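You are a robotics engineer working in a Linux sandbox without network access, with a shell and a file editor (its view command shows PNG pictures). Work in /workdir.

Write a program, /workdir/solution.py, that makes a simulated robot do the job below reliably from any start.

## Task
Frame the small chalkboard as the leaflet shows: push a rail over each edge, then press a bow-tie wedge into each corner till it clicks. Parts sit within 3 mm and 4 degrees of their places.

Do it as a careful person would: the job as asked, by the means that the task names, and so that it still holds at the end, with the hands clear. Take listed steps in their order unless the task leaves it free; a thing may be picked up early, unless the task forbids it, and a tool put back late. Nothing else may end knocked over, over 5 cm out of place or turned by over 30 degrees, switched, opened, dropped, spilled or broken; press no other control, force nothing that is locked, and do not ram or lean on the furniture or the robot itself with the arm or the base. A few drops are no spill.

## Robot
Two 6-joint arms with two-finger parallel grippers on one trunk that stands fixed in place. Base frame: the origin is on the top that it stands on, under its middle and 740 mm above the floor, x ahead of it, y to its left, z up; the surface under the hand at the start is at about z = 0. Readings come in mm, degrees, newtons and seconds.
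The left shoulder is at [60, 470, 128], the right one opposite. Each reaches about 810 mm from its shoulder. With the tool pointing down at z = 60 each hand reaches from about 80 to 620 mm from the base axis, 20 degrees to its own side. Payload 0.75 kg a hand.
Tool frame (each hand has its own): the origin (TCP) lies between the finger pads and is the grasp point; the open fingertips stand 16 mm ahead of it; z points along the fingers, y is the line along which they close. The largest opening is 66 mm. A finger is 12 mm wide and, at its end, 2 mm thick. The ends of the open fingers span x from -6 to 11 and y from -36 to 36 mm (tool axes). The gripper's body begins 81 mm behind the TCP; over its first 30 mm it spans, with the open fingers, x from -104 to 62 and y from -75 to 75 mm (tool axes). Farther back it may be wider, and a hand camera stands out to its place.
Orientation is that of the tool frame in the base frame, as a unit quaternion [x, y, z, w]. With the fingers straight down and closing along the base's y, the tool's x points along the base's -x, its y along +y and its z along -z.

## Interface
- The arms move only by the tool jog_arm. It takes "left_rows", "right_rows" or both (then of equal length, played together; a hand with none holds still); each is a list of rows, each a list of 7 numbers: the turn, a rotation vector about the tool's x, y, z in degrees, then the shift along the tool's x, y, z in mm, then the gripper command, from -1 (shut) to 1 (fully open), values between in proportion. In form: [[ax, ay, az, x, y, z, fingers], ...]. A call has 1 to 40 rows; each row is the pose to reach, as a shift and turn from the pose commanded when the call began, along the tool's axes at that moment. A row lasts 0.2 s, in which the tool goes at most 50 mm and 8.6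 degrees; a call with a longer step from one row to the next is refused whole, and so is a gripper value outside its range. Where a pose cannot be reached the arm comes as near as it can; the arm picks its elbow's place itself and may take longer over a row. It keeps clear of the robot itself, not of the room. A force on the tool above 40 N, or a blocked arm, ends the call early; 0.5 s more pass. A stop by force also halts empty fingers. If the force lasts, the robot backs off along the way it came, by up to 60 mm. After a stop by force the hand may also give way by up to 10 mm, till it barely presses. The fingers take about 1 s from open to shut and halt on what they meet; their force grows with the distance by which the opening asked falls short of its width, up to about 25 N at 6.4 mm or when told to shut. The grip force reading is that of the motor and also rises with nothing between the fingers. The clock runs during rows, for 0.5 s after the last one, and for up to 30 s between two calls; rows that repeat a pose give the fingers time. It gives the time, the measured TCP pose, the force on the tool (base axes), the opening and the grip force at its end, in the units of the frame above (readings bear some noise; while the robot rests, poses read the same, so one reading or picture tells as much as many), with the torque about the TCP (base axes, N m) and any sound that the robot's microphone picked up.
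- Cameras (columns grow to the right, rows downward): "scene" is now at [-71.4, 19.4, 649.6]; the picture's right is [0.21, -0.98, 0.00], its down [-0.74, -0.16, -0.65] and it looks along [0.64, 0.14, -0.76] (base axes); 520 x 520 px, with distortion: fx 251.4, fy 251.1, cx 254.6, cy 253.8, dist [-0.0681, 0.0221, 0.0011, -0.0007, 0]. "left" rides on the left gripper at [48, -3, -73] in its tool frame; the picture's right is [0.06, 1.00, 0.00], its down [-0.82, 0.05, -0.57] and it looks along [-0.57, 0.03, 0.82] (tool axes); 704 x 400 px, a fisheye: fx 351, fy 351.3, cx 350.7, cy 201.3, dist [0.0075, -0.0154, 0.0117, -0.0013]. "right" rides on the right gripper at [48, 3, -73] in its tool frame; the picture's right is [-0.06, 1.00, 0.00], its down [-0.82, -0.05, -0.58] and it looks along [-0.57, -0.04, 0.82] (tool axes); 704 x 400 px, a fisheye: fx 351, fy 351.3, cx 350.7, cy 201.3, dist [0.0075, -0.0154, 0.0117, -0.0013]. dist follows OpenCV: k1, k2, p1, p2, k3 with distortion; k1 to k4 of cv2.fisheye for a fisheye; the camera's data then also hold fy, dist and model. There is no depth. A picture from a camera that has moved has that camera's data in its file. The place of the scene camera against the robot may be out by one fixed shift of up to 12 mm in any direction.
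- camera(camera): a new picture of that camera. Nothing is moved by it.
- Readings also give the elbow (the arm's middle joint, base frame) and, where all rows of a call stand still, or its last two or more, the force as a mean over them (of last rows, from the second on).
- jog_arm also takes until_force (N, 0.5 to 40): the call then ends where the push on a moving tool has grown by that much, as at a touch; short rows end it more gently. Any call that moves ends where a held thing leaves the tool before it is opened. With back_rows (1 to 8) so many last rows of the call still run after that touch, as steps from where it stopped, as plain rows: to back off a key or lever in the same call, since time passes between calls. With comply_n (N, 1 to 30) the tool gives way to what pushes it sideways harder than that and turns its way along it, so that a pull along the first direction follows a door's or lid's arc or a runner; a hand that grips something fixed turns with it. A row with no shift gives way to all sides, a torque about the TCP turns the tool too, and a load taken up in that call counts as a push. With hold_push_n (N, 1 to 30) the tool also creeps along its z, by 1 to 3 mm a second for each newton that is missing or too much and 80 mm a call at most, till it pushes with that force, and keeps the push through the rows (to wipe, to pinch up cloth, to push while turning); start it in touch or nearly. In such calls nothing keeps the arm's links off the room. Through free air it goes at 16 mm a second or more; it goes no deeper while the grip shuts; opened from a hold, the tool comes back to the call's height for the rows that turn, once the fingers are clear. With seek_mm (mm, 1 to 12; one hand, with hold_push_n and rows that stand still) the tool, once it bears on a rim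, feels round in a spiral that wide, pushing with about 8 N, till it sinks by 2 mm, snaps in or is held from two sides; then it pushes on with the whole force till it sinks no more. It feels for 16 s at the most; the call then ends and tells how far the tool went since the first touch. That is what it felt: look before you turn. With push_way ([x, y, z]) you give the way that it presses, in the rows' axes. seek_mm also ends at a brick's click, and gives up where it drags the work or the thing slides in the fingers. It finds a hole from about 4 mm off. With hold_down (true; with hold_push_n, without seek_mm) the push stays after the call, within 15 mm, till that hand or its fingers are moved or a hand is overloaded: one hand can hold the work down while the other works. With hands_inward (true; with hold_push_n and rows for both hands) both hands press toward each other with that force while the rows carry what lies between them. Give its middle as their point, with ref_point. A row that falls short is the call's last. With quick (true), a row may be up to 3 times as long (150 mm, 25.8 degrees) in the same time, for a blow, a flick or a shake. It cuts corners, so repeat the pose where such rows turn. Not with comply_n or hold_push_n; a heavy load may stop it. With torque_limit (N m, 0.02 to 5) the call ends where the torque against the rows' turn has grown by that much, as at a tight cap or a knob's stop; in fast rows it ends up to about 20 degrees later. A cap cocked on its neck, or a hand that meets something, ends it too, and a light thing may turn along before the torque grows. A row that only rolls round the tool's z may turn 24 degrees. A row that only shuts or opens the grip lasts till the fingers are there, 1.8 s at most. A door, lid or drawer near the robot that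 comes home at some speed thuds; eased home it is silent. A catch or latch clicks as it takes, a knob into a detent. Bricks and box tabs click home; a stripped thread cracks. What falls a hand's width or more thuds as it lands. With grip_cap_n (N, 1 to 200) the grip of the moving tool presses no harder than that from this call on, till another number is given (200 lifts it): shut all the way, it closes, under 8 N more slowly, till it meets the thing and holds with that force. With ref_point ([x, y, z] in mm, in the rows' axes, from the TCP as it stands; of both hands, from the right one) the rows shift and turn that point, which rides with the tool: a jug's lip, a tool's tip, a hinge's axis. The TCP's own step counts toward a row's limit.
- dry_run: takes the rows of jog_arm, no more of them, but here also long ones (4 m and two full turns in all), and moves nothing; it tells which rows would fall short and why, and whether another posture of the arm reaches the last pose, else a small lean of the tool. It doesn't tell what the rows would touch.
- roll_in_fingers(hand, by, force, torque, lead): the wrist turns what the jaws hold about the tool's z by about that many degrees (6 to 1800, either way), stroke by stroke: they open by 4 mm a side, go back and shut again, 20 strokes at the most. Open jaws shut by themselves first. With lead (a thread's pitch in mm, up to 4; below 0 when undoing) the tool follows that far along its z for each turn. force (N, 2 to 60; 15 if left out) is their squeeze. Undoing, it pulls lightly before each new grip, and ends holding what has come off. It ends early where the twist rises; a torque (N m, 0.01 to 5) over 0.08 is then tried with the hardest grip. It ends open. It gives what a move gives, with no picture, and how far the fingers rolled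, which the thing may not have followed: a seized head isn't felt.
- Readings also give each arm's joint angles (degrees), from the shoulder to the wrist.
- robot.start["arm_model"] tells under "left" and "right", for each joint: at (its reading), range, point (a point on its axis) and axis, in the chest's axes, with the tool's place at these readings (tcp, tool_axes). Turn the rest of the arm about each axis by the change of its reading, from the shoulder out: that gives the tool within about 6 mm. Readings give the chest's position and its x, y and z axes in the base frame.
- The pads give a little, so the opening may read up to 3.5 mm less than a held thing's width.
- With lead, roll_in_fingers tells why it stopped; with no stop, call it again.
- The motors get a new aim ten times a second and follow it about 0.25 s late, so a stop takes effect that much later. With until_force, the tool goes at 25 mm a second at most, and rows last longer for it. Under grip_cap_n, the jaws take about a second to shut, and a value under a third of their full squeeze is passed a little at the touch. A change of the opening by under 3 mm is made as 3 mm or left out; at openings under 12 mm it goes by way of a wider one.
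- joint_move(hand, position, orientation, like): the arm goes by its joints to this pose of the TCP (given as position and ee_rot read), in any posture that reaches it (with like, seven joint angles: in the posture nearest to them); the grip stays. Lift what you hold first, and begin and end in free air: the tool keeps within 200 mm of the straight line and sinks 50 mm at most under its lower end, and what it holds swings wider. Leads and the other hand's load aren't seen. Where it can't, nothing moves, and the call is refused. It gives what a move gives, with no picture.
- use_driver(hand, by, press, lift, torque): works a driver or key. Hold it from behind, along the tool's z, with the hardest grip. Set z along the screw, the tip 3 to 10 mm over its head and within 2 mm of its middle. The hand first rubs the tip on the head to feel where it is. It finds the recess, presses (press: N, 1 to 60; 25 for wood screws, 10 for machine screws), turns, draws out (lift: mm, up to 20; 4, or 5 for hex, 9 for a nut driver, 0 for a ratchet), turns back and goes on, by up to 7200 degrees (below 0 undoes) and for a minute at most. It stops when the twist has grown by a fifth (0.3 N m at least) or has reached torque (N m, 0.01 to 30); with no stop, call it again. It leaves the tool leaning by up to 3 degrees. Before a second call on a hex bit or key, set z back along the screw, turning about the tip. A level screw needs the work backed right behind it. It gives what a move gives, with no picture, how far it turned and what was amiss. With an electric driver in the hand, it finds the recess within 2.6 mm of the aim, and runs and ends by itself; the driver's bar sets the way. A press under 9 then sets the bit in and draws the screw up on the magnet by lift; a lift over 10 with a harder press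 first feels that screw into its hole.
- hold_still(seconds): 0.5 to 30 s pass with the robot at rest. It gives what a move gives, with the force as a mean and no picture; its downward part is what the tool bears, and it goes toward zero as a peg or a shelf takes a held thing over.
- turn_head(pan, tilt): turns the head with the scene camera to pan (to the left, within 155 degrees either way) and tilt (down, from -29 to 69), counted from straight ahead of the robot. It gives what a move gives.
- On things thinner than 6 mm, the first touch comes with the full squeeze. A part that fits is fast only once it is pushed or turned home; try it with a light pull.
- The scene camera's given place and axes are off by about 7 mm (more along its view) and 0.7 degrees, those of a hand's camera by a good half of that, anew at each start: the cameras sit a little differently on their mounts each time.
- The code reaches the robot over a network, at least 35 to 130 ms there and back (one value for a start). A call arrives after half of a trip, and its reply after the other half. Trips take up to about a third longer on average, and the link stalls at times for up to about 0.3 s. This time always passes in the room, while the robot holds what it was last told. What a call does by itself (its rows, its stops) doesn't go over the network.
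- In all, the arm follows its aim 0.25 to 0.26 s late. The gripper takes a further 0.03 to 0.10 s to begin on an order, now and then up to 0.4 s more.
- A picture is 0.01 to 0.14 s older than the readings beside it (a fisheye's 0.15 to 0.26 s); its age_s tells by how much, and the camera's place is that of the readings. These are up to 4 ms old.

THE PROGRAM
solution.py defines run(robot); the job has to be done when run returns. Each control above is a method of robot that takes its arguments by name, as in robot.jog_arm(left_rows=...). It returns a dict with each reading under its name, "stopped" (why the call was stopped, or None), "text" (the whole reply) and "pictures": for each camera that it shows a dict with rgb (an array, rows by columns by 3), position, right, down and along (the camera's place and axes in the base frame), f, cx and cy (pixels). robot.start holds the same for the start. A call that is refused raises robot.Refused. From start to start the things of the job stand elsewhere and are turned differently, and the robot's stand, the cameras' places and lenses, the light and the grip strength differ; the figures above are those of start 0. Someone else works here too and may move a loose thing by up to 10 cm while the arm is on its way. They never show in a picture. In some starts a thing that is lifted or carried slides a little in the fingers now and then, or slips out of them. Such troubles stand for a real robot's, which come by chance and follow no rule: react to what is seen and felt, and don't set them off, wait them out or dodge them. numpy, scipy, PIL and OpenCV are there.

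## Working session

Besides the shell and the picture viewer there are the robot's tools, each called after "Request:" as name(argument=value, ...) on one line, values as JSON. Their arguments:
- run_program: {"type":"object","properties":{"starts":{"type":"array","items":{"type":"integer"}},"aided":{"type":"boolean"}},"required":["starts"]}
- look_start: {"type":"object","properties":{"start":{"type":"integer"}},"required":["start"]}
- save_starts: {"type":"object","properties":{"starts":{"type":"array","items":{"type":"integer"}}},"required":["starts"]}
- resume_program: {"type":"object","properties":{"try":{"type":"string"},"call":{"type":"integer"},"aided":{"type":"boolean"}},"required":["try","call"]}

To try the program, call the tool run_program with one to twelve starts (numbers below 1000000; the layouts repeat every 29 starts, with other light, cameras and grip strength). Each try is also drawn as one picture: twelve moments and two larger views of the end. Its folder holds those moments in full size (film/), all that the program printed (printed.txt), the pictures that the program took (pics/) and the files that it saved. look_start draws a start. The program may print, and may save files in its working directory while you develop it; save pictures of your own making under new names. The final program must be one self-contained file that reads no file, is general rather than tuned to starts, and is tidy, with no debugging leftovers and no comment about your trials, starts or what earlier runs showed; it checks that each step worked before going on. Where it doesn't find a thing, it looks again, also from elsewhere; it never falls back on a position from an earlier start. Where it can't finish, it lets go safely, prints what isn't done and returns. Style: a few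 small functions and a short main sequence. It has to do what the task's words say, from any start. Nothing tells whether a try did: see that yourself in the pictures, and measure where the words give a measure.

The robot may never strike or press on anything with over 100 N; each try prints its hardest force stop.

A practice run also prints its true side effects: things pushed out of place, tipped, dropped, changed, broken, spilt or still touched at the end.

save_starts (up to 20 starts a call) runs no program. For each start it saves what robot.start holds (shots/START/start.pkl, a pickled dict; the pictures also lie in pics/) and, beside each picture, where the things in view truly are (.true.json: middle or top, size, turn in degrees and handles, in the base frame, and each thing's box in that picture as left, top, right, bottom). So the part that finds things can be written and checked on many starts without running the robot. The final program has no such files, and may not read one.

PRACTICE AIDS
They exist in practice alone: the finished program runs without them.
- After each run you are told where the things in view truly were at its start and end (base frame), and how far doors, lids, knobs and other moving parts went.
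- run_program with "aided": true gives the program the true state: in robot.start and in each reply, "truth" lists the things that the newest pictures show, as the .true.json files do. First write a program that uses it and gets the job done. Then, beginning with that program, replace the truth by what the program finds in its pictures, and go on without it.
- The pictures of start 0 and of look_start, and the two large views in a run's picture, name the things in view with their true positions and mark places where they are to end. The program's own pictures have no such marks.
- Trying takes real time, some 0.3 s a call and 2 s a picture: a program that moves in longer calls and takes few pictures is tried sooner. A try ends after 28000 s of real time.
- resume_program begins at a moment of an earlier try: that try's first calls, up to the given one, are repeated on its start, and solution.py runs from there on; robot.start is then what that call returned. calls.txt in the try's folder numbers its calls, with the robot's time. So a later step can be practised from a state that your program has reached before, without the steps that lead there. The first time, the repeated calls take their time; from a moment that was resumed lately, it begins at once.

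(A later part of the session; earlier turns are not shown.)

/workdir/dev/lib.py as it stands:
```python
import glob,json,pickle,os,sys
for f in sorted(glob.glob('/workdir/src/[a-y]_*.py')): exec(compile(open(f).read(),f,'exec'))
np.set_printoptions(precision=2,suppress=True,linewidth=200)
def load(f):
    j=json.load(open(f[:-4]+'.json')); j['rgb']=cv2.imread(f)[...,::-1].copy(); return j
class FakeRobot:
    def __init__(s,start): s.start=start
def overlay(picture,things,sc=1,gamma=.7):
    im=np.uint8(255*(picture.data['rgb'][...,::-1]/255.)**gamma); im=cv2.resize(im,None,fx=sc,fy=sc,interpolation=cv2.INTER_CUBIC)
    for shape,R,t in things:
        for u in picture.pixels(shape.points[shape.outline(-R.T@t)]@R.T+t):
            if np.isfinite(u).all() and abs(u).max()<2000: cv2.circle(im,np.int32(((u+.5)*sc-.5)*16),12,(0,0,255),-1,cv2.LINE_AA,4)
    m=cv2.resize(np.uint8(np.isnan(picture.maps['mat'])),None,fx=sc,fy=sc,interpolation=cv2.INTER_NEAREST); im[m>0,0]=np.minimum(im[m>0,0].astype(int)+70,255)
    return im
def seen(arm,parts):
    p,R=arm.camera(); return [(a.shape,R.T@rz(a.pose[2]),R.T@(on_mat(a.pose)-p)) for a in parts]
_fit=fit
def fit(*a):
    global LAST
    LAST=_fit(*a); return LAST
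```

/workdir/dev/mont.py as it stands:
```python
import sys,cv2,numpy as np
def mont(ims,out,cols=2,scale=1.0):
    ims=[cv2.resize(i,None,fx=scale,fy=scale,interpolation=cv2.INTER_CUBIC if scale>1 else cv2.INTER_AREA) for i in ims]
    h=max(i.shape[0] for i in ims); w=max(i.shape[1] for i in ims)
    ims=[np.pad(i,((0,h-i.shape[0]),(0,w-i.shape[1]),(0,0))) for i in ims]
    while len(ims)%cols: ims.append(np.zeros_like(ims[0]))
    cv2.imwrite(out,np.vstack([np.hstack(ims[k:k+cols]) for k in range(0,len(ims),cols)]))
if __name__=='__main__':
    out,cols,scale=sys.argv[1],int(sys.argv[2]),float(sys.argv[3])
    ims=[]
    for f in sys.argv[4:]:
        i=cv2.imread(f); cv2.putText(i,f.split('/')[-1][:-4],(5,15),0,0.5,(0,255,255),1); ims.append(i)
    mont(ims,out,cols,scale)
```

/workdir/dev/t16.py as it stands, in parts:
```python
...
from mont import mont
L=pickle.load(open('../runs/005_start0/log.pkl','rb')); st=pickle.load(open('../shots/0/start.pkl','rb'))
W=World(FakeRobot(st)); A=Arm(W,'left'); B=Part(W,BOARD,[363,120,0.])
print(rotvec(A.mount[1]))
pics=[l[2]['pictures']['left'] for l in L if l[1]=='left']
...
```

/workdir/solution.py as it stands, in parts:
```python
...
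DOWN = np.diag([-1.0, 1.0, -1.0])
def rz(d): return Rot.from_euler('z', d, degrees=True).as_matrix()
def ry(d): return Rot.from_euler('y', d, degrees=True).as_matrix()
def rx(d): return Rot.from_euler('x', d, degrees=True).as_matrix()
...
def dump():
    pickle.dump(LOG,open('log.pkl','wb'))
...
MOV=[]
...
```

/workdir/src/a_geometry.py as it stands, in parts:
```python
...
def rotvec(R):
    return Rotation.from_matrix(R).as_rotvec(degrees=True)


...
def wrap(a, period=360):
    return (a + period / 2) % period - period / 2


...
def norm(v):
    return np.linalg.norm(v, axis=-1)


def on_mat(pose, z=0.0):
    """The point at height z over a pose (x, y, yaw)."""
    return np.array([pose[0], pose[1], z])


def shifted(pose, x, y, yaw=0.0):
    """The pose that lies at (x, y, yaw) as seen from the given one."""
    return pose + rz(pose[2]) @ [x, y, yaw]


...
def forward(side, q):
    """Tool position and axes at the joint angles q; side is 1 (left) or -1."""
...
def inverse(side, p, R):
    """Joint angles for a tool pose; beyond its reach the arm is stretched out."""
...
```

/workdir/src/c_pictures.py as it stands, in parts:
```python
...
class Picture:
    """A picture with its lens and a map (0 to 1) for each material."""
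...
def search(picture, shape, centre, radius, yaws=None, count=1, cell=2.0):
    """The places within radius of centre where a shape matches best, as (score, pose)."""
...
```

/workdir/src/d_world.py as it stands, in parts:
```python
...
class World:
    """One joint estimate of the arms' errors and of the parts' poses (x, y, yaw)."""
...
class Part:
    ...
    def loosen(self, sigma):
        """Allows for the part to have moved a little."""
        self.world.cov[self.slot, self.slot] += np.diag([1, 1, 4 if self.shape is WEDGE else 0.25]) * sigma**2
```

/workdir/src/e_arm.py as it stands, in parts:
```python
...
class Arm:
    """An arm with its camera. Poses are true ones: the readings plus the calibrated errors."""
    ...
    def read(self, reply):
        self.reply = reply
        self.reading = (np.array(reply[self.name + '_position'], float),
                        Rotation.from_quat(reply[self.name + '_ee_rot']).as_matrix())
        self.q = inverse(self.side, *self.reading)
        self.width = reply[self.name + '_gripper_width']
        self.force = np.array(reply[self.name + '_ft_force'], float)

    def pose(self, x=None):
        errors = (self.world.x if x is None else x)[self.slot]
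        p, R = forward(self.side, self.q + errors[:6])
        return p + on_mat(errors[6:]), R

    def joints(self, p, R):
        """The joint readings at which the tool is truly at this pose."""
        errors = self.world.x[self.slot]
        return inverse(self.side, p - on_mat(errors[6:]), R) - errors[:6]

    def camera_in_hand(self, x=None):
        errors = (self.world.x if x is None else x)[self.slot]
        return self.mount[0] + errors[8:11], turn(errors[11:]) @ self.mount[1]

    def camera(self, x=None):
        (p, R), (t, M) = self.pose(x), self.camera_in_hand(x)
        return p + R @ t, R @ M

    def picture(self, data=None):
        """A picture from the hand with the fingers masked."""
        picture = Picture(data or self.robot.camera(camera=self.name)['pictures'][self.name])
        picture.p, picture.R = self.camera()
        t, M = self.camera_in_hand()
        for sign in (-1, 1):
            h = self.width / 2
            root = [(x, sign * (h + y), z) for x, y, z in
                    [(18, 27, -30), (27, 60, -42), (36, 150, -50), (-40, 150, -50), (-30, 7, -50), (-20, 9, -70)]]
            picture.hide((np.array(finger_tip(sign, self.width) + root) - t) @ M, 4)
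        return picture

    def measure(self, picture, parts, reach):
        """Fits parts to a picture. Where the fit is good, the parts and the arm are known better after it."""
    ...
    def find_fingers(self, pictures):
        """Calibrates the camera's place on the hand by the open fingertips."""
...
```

View /workdir/dev/m1.png

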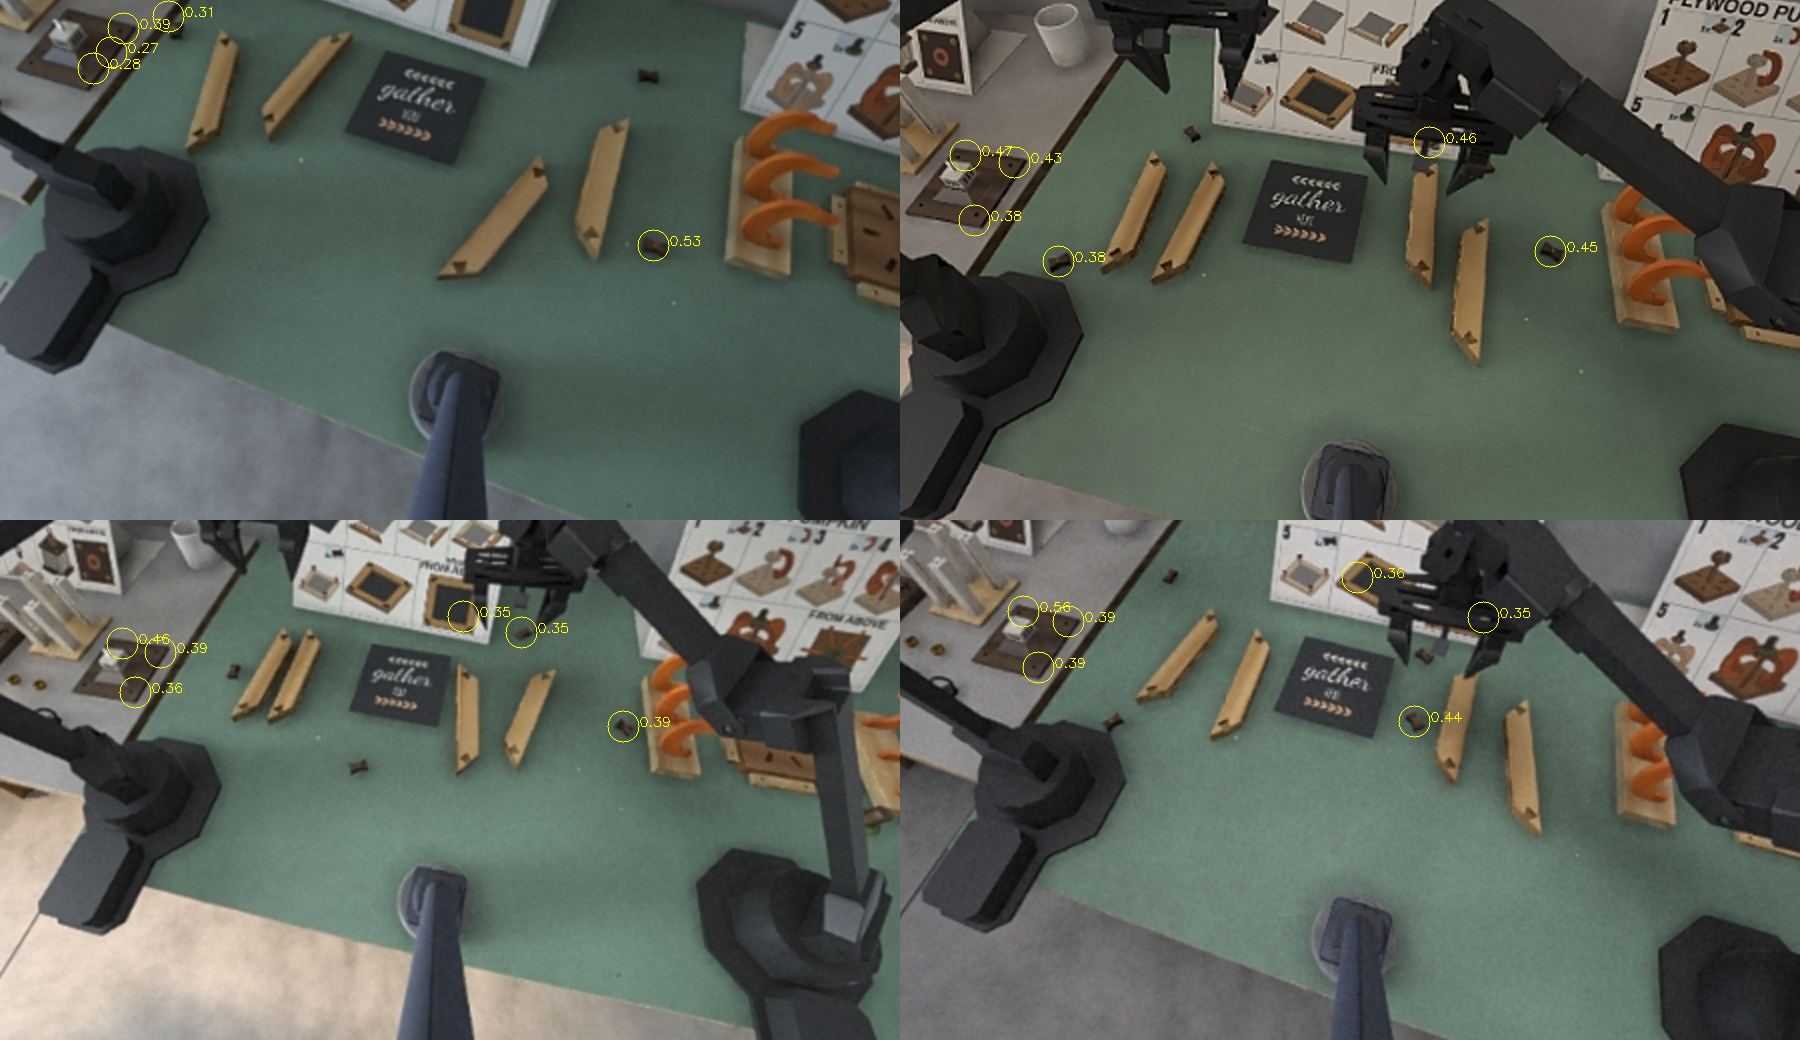

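```bash
cd /workdir/dev; cat >> lib.py <<'EOF'
def as_reply(arm,d,w=66.):
    P=Picture(d); R=P.R@arm.mount[1].T; p=P.p-R@arm.mount[0]; n=arm.name
    return {n+'_position':p,n+'_ee_rot':Rotation.from_matrix(R).as_quat(),n+'_gripper_width':w,n+'_ft_force':[0,0,0]}
EOF
python3 - <<'EOF'
s=open('t16.py').read()
s=s.replace("L=pickle.load(open('../runs/005_start0/log.pkl','rb')); ","")
s=s.replace("print(rotvec(A.mount[1]))","L=[('','left',{'pictures':{'left':d}},as_reply(A,d)) for d in map(load,sorted(glob.glob('../runs/005_start0/pics/*left.png'))[1:])]")
open('t16.py','w').write(s)
EOF
python3 t16.py
```

```text
True [np.float64(0.6551724137931034)] [ 2.43 -1.71 -3.39  0.07 -0.06 -0.09]
0.6790242195129395 [375. 138.   0.]
0 True [0.99] [ -0.34  -0.09  -0.41   3.73  -0.07  -0.43   3.36  -0.34   2.33  -1.56  -3.48   0.14   0.02  -0.05 361.79 120.12   1.62] [ 0.01 -0.    0.   -0.01  0.01 -0.  ] 0.17
1 True [1.] [ -0.65  -0.69   0.51   3.99  -0.64  -1.74   3.49  -0.01   2.38  -1.63  -3.51   0.1   -0.02  -0.07 361.74 120.01   0.7 ] [-0.02  0.18  0.01  0.04  0.01  0.03] 0.04
2 True [1.] [ -0.78  -0.84   0.74   4.07  -0.62  -2.37   3.97  -0.64   2.37  -1.63  -3.54   0.11  -0.    -0.06 361.57 120.23   0.21] [ 0.06 -0.07 -0.02 -0.02 -0.   -0.01] 0.04
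3 True [1.01] [ -0.91  -0.73   0.58   4.16  -0.59  -2.91   3.52  -0.05   2.35  -1.69  -3.58   0.08   0.02  -0.08 361.73 120.02  -0.17] [ 0.15  0.07  0.06  0.01 -0.02  0.  ] 0.02
4 True [1.01] [ -0.92  -0.71   0.55   4.16  -0.55  -2.99   3.49  -0.07   2.35  -1.71  -3.59   0.07   0.02  -0.08 361.74 120.03  -0.25] [-0.04 -0.    0.01  0.01  0.01  0.  ] 0.02
5 True [1.] [ -0.96  -0.64   0.46   4.15  -0.41  -3.15   3.39  -0.1    2.43  -1.6   -3.62   0.15  -0.03  -0.04 361.78 120.04  -0.4 ] [ 0.14  0.05  0.01  0.02 -0.04 -0.01] 0.02
6 True [1.02] [ -0.96  -0.63   0.44   4.17  -0.34  -3.14   3.48  -0.22   2.49  -1.56  -3.59   0.17  -0.08  -0.03 361.75 120.08  -0.4 ] [-0.02  0.05  0.03  0.02  0.    0.01] 0.02
7 True [1.] [ -0.99  -0.58   0.39   4.19  -0.21  -3.21   3.47  -0.3    2.58  -1.44  -3.59   0.25  -0.17   0.   361.75 120.11  -0.49] [-0.02  0.16  0.04  0.05  0.    0.01] 0.02
8 True [0.99] [ -0.97  -0.55   0.37   4.17  -0.19  -3.13   3.52  -0.34   2.63  -1.4   -3.62   0.27  -0.18   0.02 361.73 120.13  -0.44] [ 0.05 -0.02 -0.04  0.01 -0.01  0.01] 0.02
9 True [1.01] [ -0.98  -0.55   0.36   4.18  -0.18  -3.17   3.54  -0.34   2.63  -1.42  -3.62   0.27  -0.19   0.01 361.72 120.13  -0.48] [ 0.1  -0.02 -0.01 -0.   -0.02 -0.  ] 0.03
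10 True [1.] [ -0.98  -0.53   0.34   4.17  -0.17  -3.18   3.52  -0.34   2.62  -1.44  -3.63   0.26  -0.18   0.01 361.73 120.13  -0.49] [-0.02 -0.05 -0.02 -0.01  0.01 -0.  ] 0.03
11 True [1.01] [ -0.98  -0.54   0.36   4.18  -0.18  -3.12   3.58  -0.3    2.67  -1.42  -3.64   0.27  -0.18   0.01 361.71 120.11  -0.43] [ 0.04  0.12  0.04  0.01 -0.01  0.02] 0.03
12 True [1.] [ -0.96  -0.52   0.36   4.2   -0.23  -2.98   3.63  -0.17   2.7   -1.42  -3.68   0.27  -0.19   0.01 361.69 120.07  -0.3 ] [ 0.18  0.02 -0.05 -0.   -0.04  0.01] 0.03
18 True [1.01] [ -0.99  -0.53   0.37   4.26  -0.16  -3.1    3.79  -0.29   2.75  -1.4   -3.66   0.29  -0.25   0.02 361.63 120.11  -0.4 ] [-0.03 -0.06  0.02 -0.01  0.01  0.  ] 0.02
24 True [1.] [ -0.99  -0.52   0.39   4.26  -0.15  -3.12   3.88  -0.43   2.76  -1.32  -3.78   0.29  -0.25   0.02 361.6  120.16  -0.43] [ 0.03 -0.   -0.01  0.   -0.   -0.01] 0.02
30 True [1.] [ -1.01  -0.5    0.37   4.25  -0.15  -3.19   3.68  -0.53   2.83  -1.36  -3.87   0.27  -0.25   0.01 361.67 120.2   -0.46] [-0.14 -0.04  0.   -0.    0.03 -0.01] 0.03
[1.13 0.15 0.21 0.06 0.11 0.31 7.22 6.73 0.27 0.35 0.4  0.08 0.06 0.12 5.46 5.38 1.15]
[(np.float64(0.6382083892822266), array([259., 266., 357.]))] True [0.8] [ -1.01  -0.49   0.36   4.25  -0.14  -3.19   3.52   0.25   2.83  -1.37  -3.9    0.26  -0.25   0.01 361.49 120.93  -0.47 245.92 268.17  -3.44] [-0.    0.    0.05  0.   -0.01  0.  ] [248.06 268.78  60.83]
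[(np.float64(0.6438485383987427), array([247.92, 268.17, 357.  ]))] True [0.83] [ -1.01  -0.48   0.34   4.25  -0.14  -3.2    3.45   0.3    2.84  -1.36  -3.95   0.26  -0.25   0.01 361.47 120.93  -0.47 246.08 268.12  -3.5 ] [-0.03  0.01  0.1   0.   -0.    0.03] [247.95 268.72  23.61]
touch [197.87  86.02   2.82]
```

View /workdir/dev/m1.png

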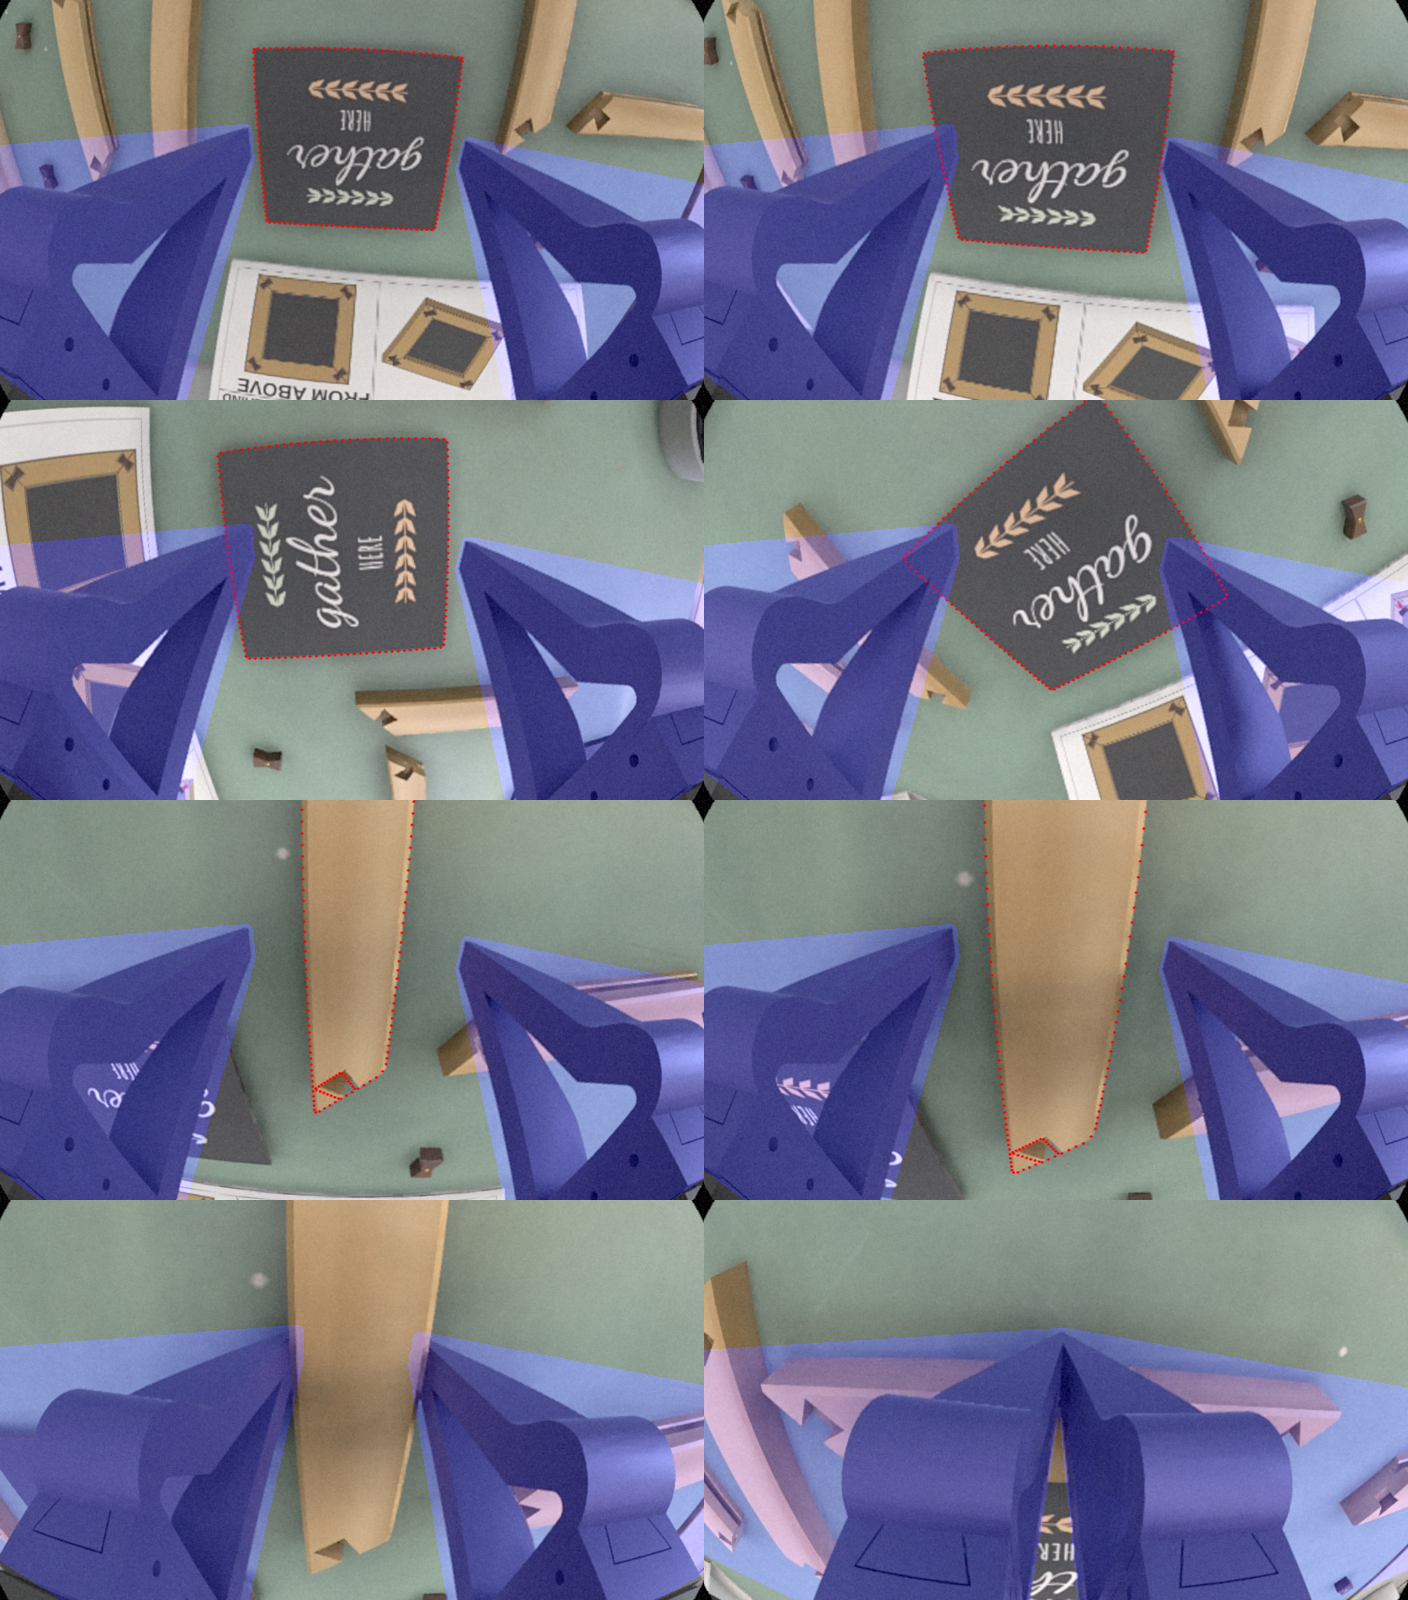

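```bash
cd /workdir/src; python3 - <<'EOF'
s=open('e_arm.py').read()
s=s.rstrip('\n')+'''

    def friction(self, q):
        """How far each joint rests from its command after rising and after falling angles."""
        lever = (ry(q[1]) @ UPPER_ARM)[0] / FOREARM
        return self.trim + [[-0.12, -0.1 + 0.45 * lever, -0.25, -0.13, -0.28, -0.2],
                            [0.12, max(0.9, 1.55 + 2 * lever), 0.8, 0.13, 0.28, 0.2]]

    def rows(self, poses):
        p0, R0 = self.command
        return [[*rotvec(R0.T @ R).tolist(), *(R0.T @ (p - p0)).tolist(), self.grip] for p, R in poses]

    def send(self, poses, **options):
        """Commands the poses as they are; tells whether the arm went through all of them."""
        for k in range(0, len(poses), 40):
            self.read(self.robot.jog_arm(**{self.name + '_rows': self.rows(poses[k:k + 40])}, **options))
            if self.reply['stopped'] or 'out of reach' in self.reply['text']:
                self.command = self.reading
                return False
            self.command = poses[k:k + 40][-1]
        return True

    def move(self, *goals, step=25.0, touching=False, **options):
        """Goes straight through the goals (p, R), with each joint's friction allowed for."""
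        p0, q0, path = self.pose()[0], self.q, []
        for p, R in goals:
            q1, errors = self.joints(p, R), self.world.x[self.slot][:6]
            n = int(max(norm(p - p0) / step, abs(q1 - q0).max() / 4)) + 1
            path += [self.joints(p0 + (p - p0) * k, forward(self.side, q0 + (q1 - q0) * k + errors)[1])
                     for k in np.arange(1, n + 1) / n]
            p0, q0 = p, q1
        last, way, lag, poses = self.q, np.zeros(6), self.q - inverse(self.side, *self.command), []
        for q in path:
            moves = abs(q - last) > 0.04
            way, last = np.where(moves, np.sign(q - last), way), np.where(moves, q, last)
            lag = np.select([way > 0, way < 0], self.friction(q), lag)
            poses.append(forward(self.side, q - lag))
        done = self.send(poses + poses[-1:], **options)
        if done and not touching:
            self.trim += 0.7 * np.clip(self.q - path[-1], -0.4, 0.4) * [way > 0, way < 0]
            self.trim = self.trim.clip(-0.8, 0.8)
        return done

    def settle(self, p, R, within=0.5, **options):
        """Goes to a pose in free air and corrects till it is there."""
        for _ in range(6):
            if not self.move((p, R), **options):
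                return False
            if norm(self.pose()[0] - p) < within:
                break
        return norm(self.pose()[0] - p) < within + 1.5

    def open_to(self, width):
        self.grip = float(width / 33 - 1)
        self.send([self.command] * 4)


'''
s=s.replace("[(18, 27, -30), (27, 60, -42), (36, 150, -50), (-40, 150, -50), (-30, 7, -50), (-20, 9, -70)]]","[(18, 27, -30), (22, 60, -42), (10, 150, -50), (-40, 150, -50), (-30, 7, -50), (-20, 9, -70)]]")
open('e_arm.py','w').write(s)
EOF
cat > ../dev/hooks.py <<'EOF'
import pickle
np.set_printoptions(precision=2,suppress=True,linewidth=200)
LOG=[];MOV=[]
_fit=fit
def fit(*a):
    global LAST
    LAST=_fit(*a); return LAST
_picture=Arm.picture
def picture(self,data=None):
    P=_picture(self,data); d=dict(P.data); d['png']=cv2.imencode('.jpg',d.pop('rgb')[...,::-1],[1,97])[1]
    LOG.append(dict(arm=self.name,data=d,reply={k:v for k,v in self.reply.items() if k not in('pictures','truth','arm_model')},x=self.world.x.copy(),cov=np.float32(self.world.cov),cam=(P.p,P.R),tag=TAG[0])); return P
Arm.picture=picture
TAG=['']
def extra(r): return [l for l in r['text'].split('\n') if not l.startswith(('left_','right_','chest','head','time_s','left joints','right joints','stops so'))]
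def truth(robot,names=('rail','board','wedge')):
    r=robot.camera(camera='scene')
    print('  truth',[(t['name'][-4:],*map(int,t['centre']),int(t['yaw']),t['tilt']) for t in r.get('truth',[]) if t['name'].endswith(names)])
def run(robot):
    try: main(robot)
    finally: pickle.dump(LOG,open('log.pkl','wb'))
EOF
cat > ../dev/e6.py <<'EOF'
def ori(yaw,lean=0,side=0): return rz(yaw)@ry(-lean)@rx(side)@DOWN
def viewpose(A,target,yaw,lean,dist,aim=22,side=0):
    R=ori(yaw,lean,side); return np.array(target,float)-R@(dist*ry(-aim)@UP+A.mount[0]),R
def main(robot):
    W=World(robot); L=Arm(W,'left'); R=Arm(W,'right'); V=lambda *a:np.array(a,float)
    R.move((V(290,-100,260),DOWN),(V(250,-330,240),DOWN)); L.move((V(250,480,290),DOWN))
    robot.turn_head(pan=12,tilt=55); S=Picture(robot.camera(camera='scene')['pictures']['scene'])
    B=Part(W,BOARD,search(S,BOARD,V(330,170),400,cell=3)[0][1]); B.put([*B.pose[:2],wrap(B.pose[2],90)],3); print(B.pose)
    for A in (L,R): print(A.find_fingers([robot.start['pictures'][A.name],A.picture().data]),LAST[2],W.x[A.slot][8:])
    for k,(yaw,lean,dist) in enumerate([(0,0,270),(-50,0,230),(-100,0,230),(-160,0,240),(-60,15,230),(40,-10,230),(90,0,230)]):
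        L.move(viewpose(L,on_mat(B.pose,10),yaw,lean,dist)); print(L.measure(L.picture(),[B],36 if k<2 else 16),np.round(LAST[2],2),W.x[L.slot],B.pose)
    TAG[0]='touch'
    for xy,yaw,w in (((230,125),0,0),((230,125),-90,0),((230,125),-90,44),((420,260),0,0)):
        L.move((V(*xy,90),ori(yaw))); L.open_to(w); L.settle(V(*xy,24),ori(yaw),step=10); o=[]
        for z in (21,19.5,18,16.5,15,13.5,12):
            L.move((V(*xy,z),ori(yaw)),touching=True); o.append('%.1f/%.0f'%(L.pose()[0][2],L.force[2]))
        print(xy,yaw,w,*o); L.picture(); L.move((V(*xy,90),ori(yaw)),touching=True)
    L.open_to(66); TAG[0]='wedge'
    Wd=Part(W,WEDGE,[444,324,169]); Wd.loosen(10)
    for yaw,lean,dist,aim in ((-10,0,170,15),(-10,0,115,12),(-10,0,115,30),(-100,0,110,20),(-10,35,125,30),(30,35,125,30),(-10,40,135,38)):
        L.move(viewpose(L,on_mat(Wd.pose,7),yaw,lean,dist,aim)); P=L.picture()
        if dist==170: Wd.put(search(P,WEDGE,Wd.pose,100,cell=1.5)[0][1],3)
        print(L.measure(P,[Wd],10),np.round(LAST[2],2),Wd.pose)
    TAG[0]='rail'; L.move((V(330,300,120),DOWN))
    Ra=Part(W,RAIL,[245,272,-3]); Ra.loosen(10)
    for k,(yaw,lean,dist,aim,at) in enumerate(((0,0,250,25,0),(0,0,130,12,-92),(-90,0,130,12,-92),(-135,0,130,15,92),(-90,35,150,35,92),(-45,35,140,35,-85))):
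        L.move((L.pose()[0]*[1,1,0]+[0,0,130],L.pose()[1]),viewpose(L,on_mat(shifted(Ra.pose,at,0),15),yaw,lean,dist,aim)); P=L.picture()
        if k==0: Ra.put(search(P,RAIL,Ra.pose,100)[0][1],3)
        print(L.measure(P,[Ra],10),np.round(LAST[2],2),Ra.pose)
    L.move((L.pose()[0]+[0,0,100],L.pose()[1]),(V(250,400,250),DOWN)); TAG[0]='right'
    for k,(yaw,lean,dist) in enumerate([(62,30,380),(35,25,330),(90,25,330)]):
        print(R.move(viewpose(R,on_mat(B.pose,10),yaw,lean,dist))); print(R.measure(R.picture(),[B],36 if k<2 else 16),np.round(LAST[2],2),W.x[R.slot],B.pose)
    TAG[0]='hand'
    R.move((V(220,-100,130),ori(90,65)))
    for yaw,w in ((0,66),(90,66),(90,42),(90,0),(-90,42)):
        L.move((V(220,110,110),ori(yaw))); L.open_to(w); R.picture(); LOG[-1]['other']=L.pose()
EOF
cd ..; cat src/[a-y]_*.py dev/hooks.py dev/e6.py > solution.py
```

```text
(no output)
```

Request:
run_program(starts=[0])

```text
start 0: the program crashed; ended at 131 s after 88 calls; force stops 0; side effects: none; picture: runs/009_start0/film.png
truly, at the start (base frame, mm): grooved frame rail middle [298.0, 423.0, 11.0], turned 96.0 degrees; grooved frame rail middle [296.0, -28.0, 11.0], turned 172.0 degrees; grooved frame rail middle [292.0, -134.0, 11.0], turned 3.0 degrees; grooved frame rail middle [245.0, 272.0, 11.0], turned -3.0 degrees; bow-tie wedge middle [491.0, 461.0, 7.0], turned 8.0 degrees; bow-tie wedge middle [444.0, 324.0, 7.0], turned 124.0 degrees; bow-tie wedge middle [229.0, -227.0, 7.0], turned -60.0 degrees; bow-tie wedge middle [399.0, -242.0, 7.0], turned -50.0 degrees; small lettered chalkboard middle [360.0, 125.0, 8.0], turned -90.0 degrees; frame leaflet middle [605.0, 202.0, 133.0], turned -93.0 degrees; pumpkin rib middle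 [300.0, -349.0, 67.0], turned 90.0 degrees; pumpkin rib middle [365.0, -349.0, 67.0], turned 90.0 degrees; pumpkin rib middle [430.0, -349.0, 67.0], turned 90.0 degrees; lantern roof middle [285.0, 672.0, 34.0], turned -88.0 degrees
truly, at the end (base frame, mm): grooved frame rail middle [298.0, 423.0, 11.0], turned 96.0 degrees; grooved frame rail middle [296.0, -28.0, 11.0], turned 172.0 degrees; grooved frame rail middle [292.0, -134.0, 11.0], turned 3.0 degrees; grooved frame rail middle [245.0, 272.0, 11.0], turned -3.0 degrees; bow-tie wedge middle [491.0, 461.0, 7.0], turned 8.0 degrees; bow-tie wedge middle [444.0, 324.0, 7.0], turned 124.0 degrees; bow-tie wedge middle [229.0, -227.0, 7.0], turned -60.0 degrees; bow-tie wedge middle [399.0, -242.0, 7.0], turned -50.0 degrees; small lettered chalkboard middle [360.0, 125.0, 8.0], turned -90.0 degrees; pumpkin rib middle [300.0, -349.0, 67.0], turned 90.0 degrees; frame leaflet middle [605.0, 202.0, 133.0], turned -93.0 degrees; pumpkin rib middle [365.0, -349.0, 67.0], turned 90.0 degrees; pumpkin rib middle [430.0, -349.0, 67.0], turned 90.0 degrees; slotted oak stand middle [365.0, -535.0, 64.0], turned -90.0 degrees; lantern roof middle [285.0, 672.0, 34.0], turned -88.0 degrees
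[366. 122.   0.]
True [np.float64(0.6551724137931034)] [ 2.5  -1.69 -4.15  0.1  -0.02 -0.11]
True [np.float64(0.6293103448275862)] [-3.25 -1.36 10.16  0.01  0.1   0.35]
True [1.01] [-0.46 -0.02 -0.33  3.5  -0.12 -1.27  5.93  2.1   2.39 -1.49 -4.23  0.2   0.07 -0.06] [365.47 121.81   0.8 ]
True [1.01] [-0.93 -0.29  0.07  3.74 -0.13 -2.19  5.04  0.85  2.56 -1.08 -4.14  0.42 -0.05  0.06] [365.55 121.92   0.3 ]
True [1.02] [-1.11 -0.22 -0.05  3.97 -0.06 -2.52  4.71  1.23  2.71 -1.15 -4.07  0.38 -0.15  0.04] [365.58 121.89   0.2 ]
True [0.91] [-1.16 -0.29  0.07  4.03 -0.03 -2.6   5.45  0.64  2.79 -1.13 -4.09  0.39 -0.15  0.05] [365.51 121.94   0.17]
True [0.85] [-1.23 -0.39  0.22  4.05 -0.11 -2.79  5.35  0.22  2.78 -1.2  -4.14  0.35 -0.13  0.03] [365.52 121.98   0.06]
True [1.] [-1.26 -0.43  0.27  4.09 -0.09 -2.91  5.66 -0.04  2.77 -1.24 -4.14  0.35 -0.14  0.03] [365.49 122.     0.  ]
True [1.02] [-1.27 -0.35  0.18  4.08 -0.04 -2.92  5.45  0.01  2.83 -1.25 -4.12  0.35 -0.18  0.03] [365.51 122.    -0.01]
(230, 125) 0 0 21.3/2 20.2/1 18.0/6 17.9/11 17.9/17 17.9/20 17.9/23
(230, 125) -90 0 21.1/2 18.9/1 17.9/5 17.9/8 17.9/10 17.9/21 17.9/25
(230, 125) -90 44 20.5/2 19.1/2 18.1/10 18.1/15 18.1/18 18.1/20 18.1/24
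(420, 260) 0 0 20.3/2 19.8/2 17.5/7 17.5/10 17.5/15 17.5/19 17.5/21
Traceback (most recent call last):
  File "solution.py", line 514, in run
    try: main(robot)
         ~~~~^^^^^^^
  File "solution.py", line 532, in main
    print(xy,yaw,w,*o); L.picture(); L.move((V(*xy,90),ori(yaw)),touching=True)
                                     ~~~~~~^^^^^^^^^^^^^^^^^^^^^^^^^^^^^^^^^^^^
  File "solution.py", line 476, in move
    done = self.send(poses + poses[-1:], **options)
  File "solution.py", line 454, in send
    self.read(self.robot.jog_arm(**{self.name + '_rows': self.rows(poses[k:k + 40])}, **options))
              ~~~~~~~~~~~~~~~~~~^^^^^^^^^^^^^^^^^^^^^^^^^^^^^^^^^^^^^^^^^^^^^^^^^^^^^^^^^^^^^^^^
Refused: row 1 steps farther than a row can; nothing moved
```

```bash
cd /workdir/dev; cat >> lib.py <<'EOF'
def getlog(run):
    L=pickle.load(open(glob.glob(f'/workdir/runs/{run:03d}_*/log.pkl')[0],'rb'))
    for l in L:
        if 'data' in l: l['data']['rgb']=cv2.imdecode(l['data']['png'],1)[...,::-1].copy()
    return L
def start(n): return pickle.load(open(f'/workdir/shots/{n}/start.pkl','rb'))
EOF
cat > t17.py <<'EOF'
from lib import *
import lib
from mont import mont
L=getlog(9); st=start(0); ims=[]
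for nm,k in (('left',0),('right',1)):
  for pics in ([st['pictures'][nm],L[k]['data']],[L[k]['data']],[st['pictures'][nm]]):
    W=World(FakeRobot(st)); A=Arm(W,nm); A.find_fingers(pics); print(lib.LAST[2],W.x[8:14],lib.LAST[0][-3:])
    P=Picture({**pics[0],'rgb':np.max([d['rgb'] for d in pics],0)}); t,M=A.camera_in_hand()
    ims.append(overlay(P,[(FINGERS,M.T,M.T@(lib.LAST[0][-3:]-t))],2)[180:520,330:1100])
mont(ims,'m1.png',2)
EOF
python3 t17.py
```

```text
[np.float64(0.6551724137931034)] [ 2.49 -1.69 -4.16  0.1  -0.01 -0.11] [-0.03  0.02  0.05]
[np.float64(0.5431034482758621)] [ 2.37 -1.67 -3.85  0.09  0.06 -0.07] [-0.03  0.02  0.04]
[np.float64(0.5086206896551724)] [ 2.34 -1.58 -3.58  0.12  0.04 -0.04] [-0.03  0.02  0.04]
[np.float64(0.3017241379310345)] [ 1.21  1.78  0.99  0.02  0.05 -0.07] [-0.01 -0.02 -0.01]
[np.float64(0.3017241379310345)] [ 1.48  1.94  0.33 -0.06  0.07 -0.07] [-0.02 -0.02 -0.  ]
[np.float64(0.31896551724137934)] [ 0.23  1.12  3.1  -0.    0.11 -0.03] [-0.   -0.01 -0.03]
```

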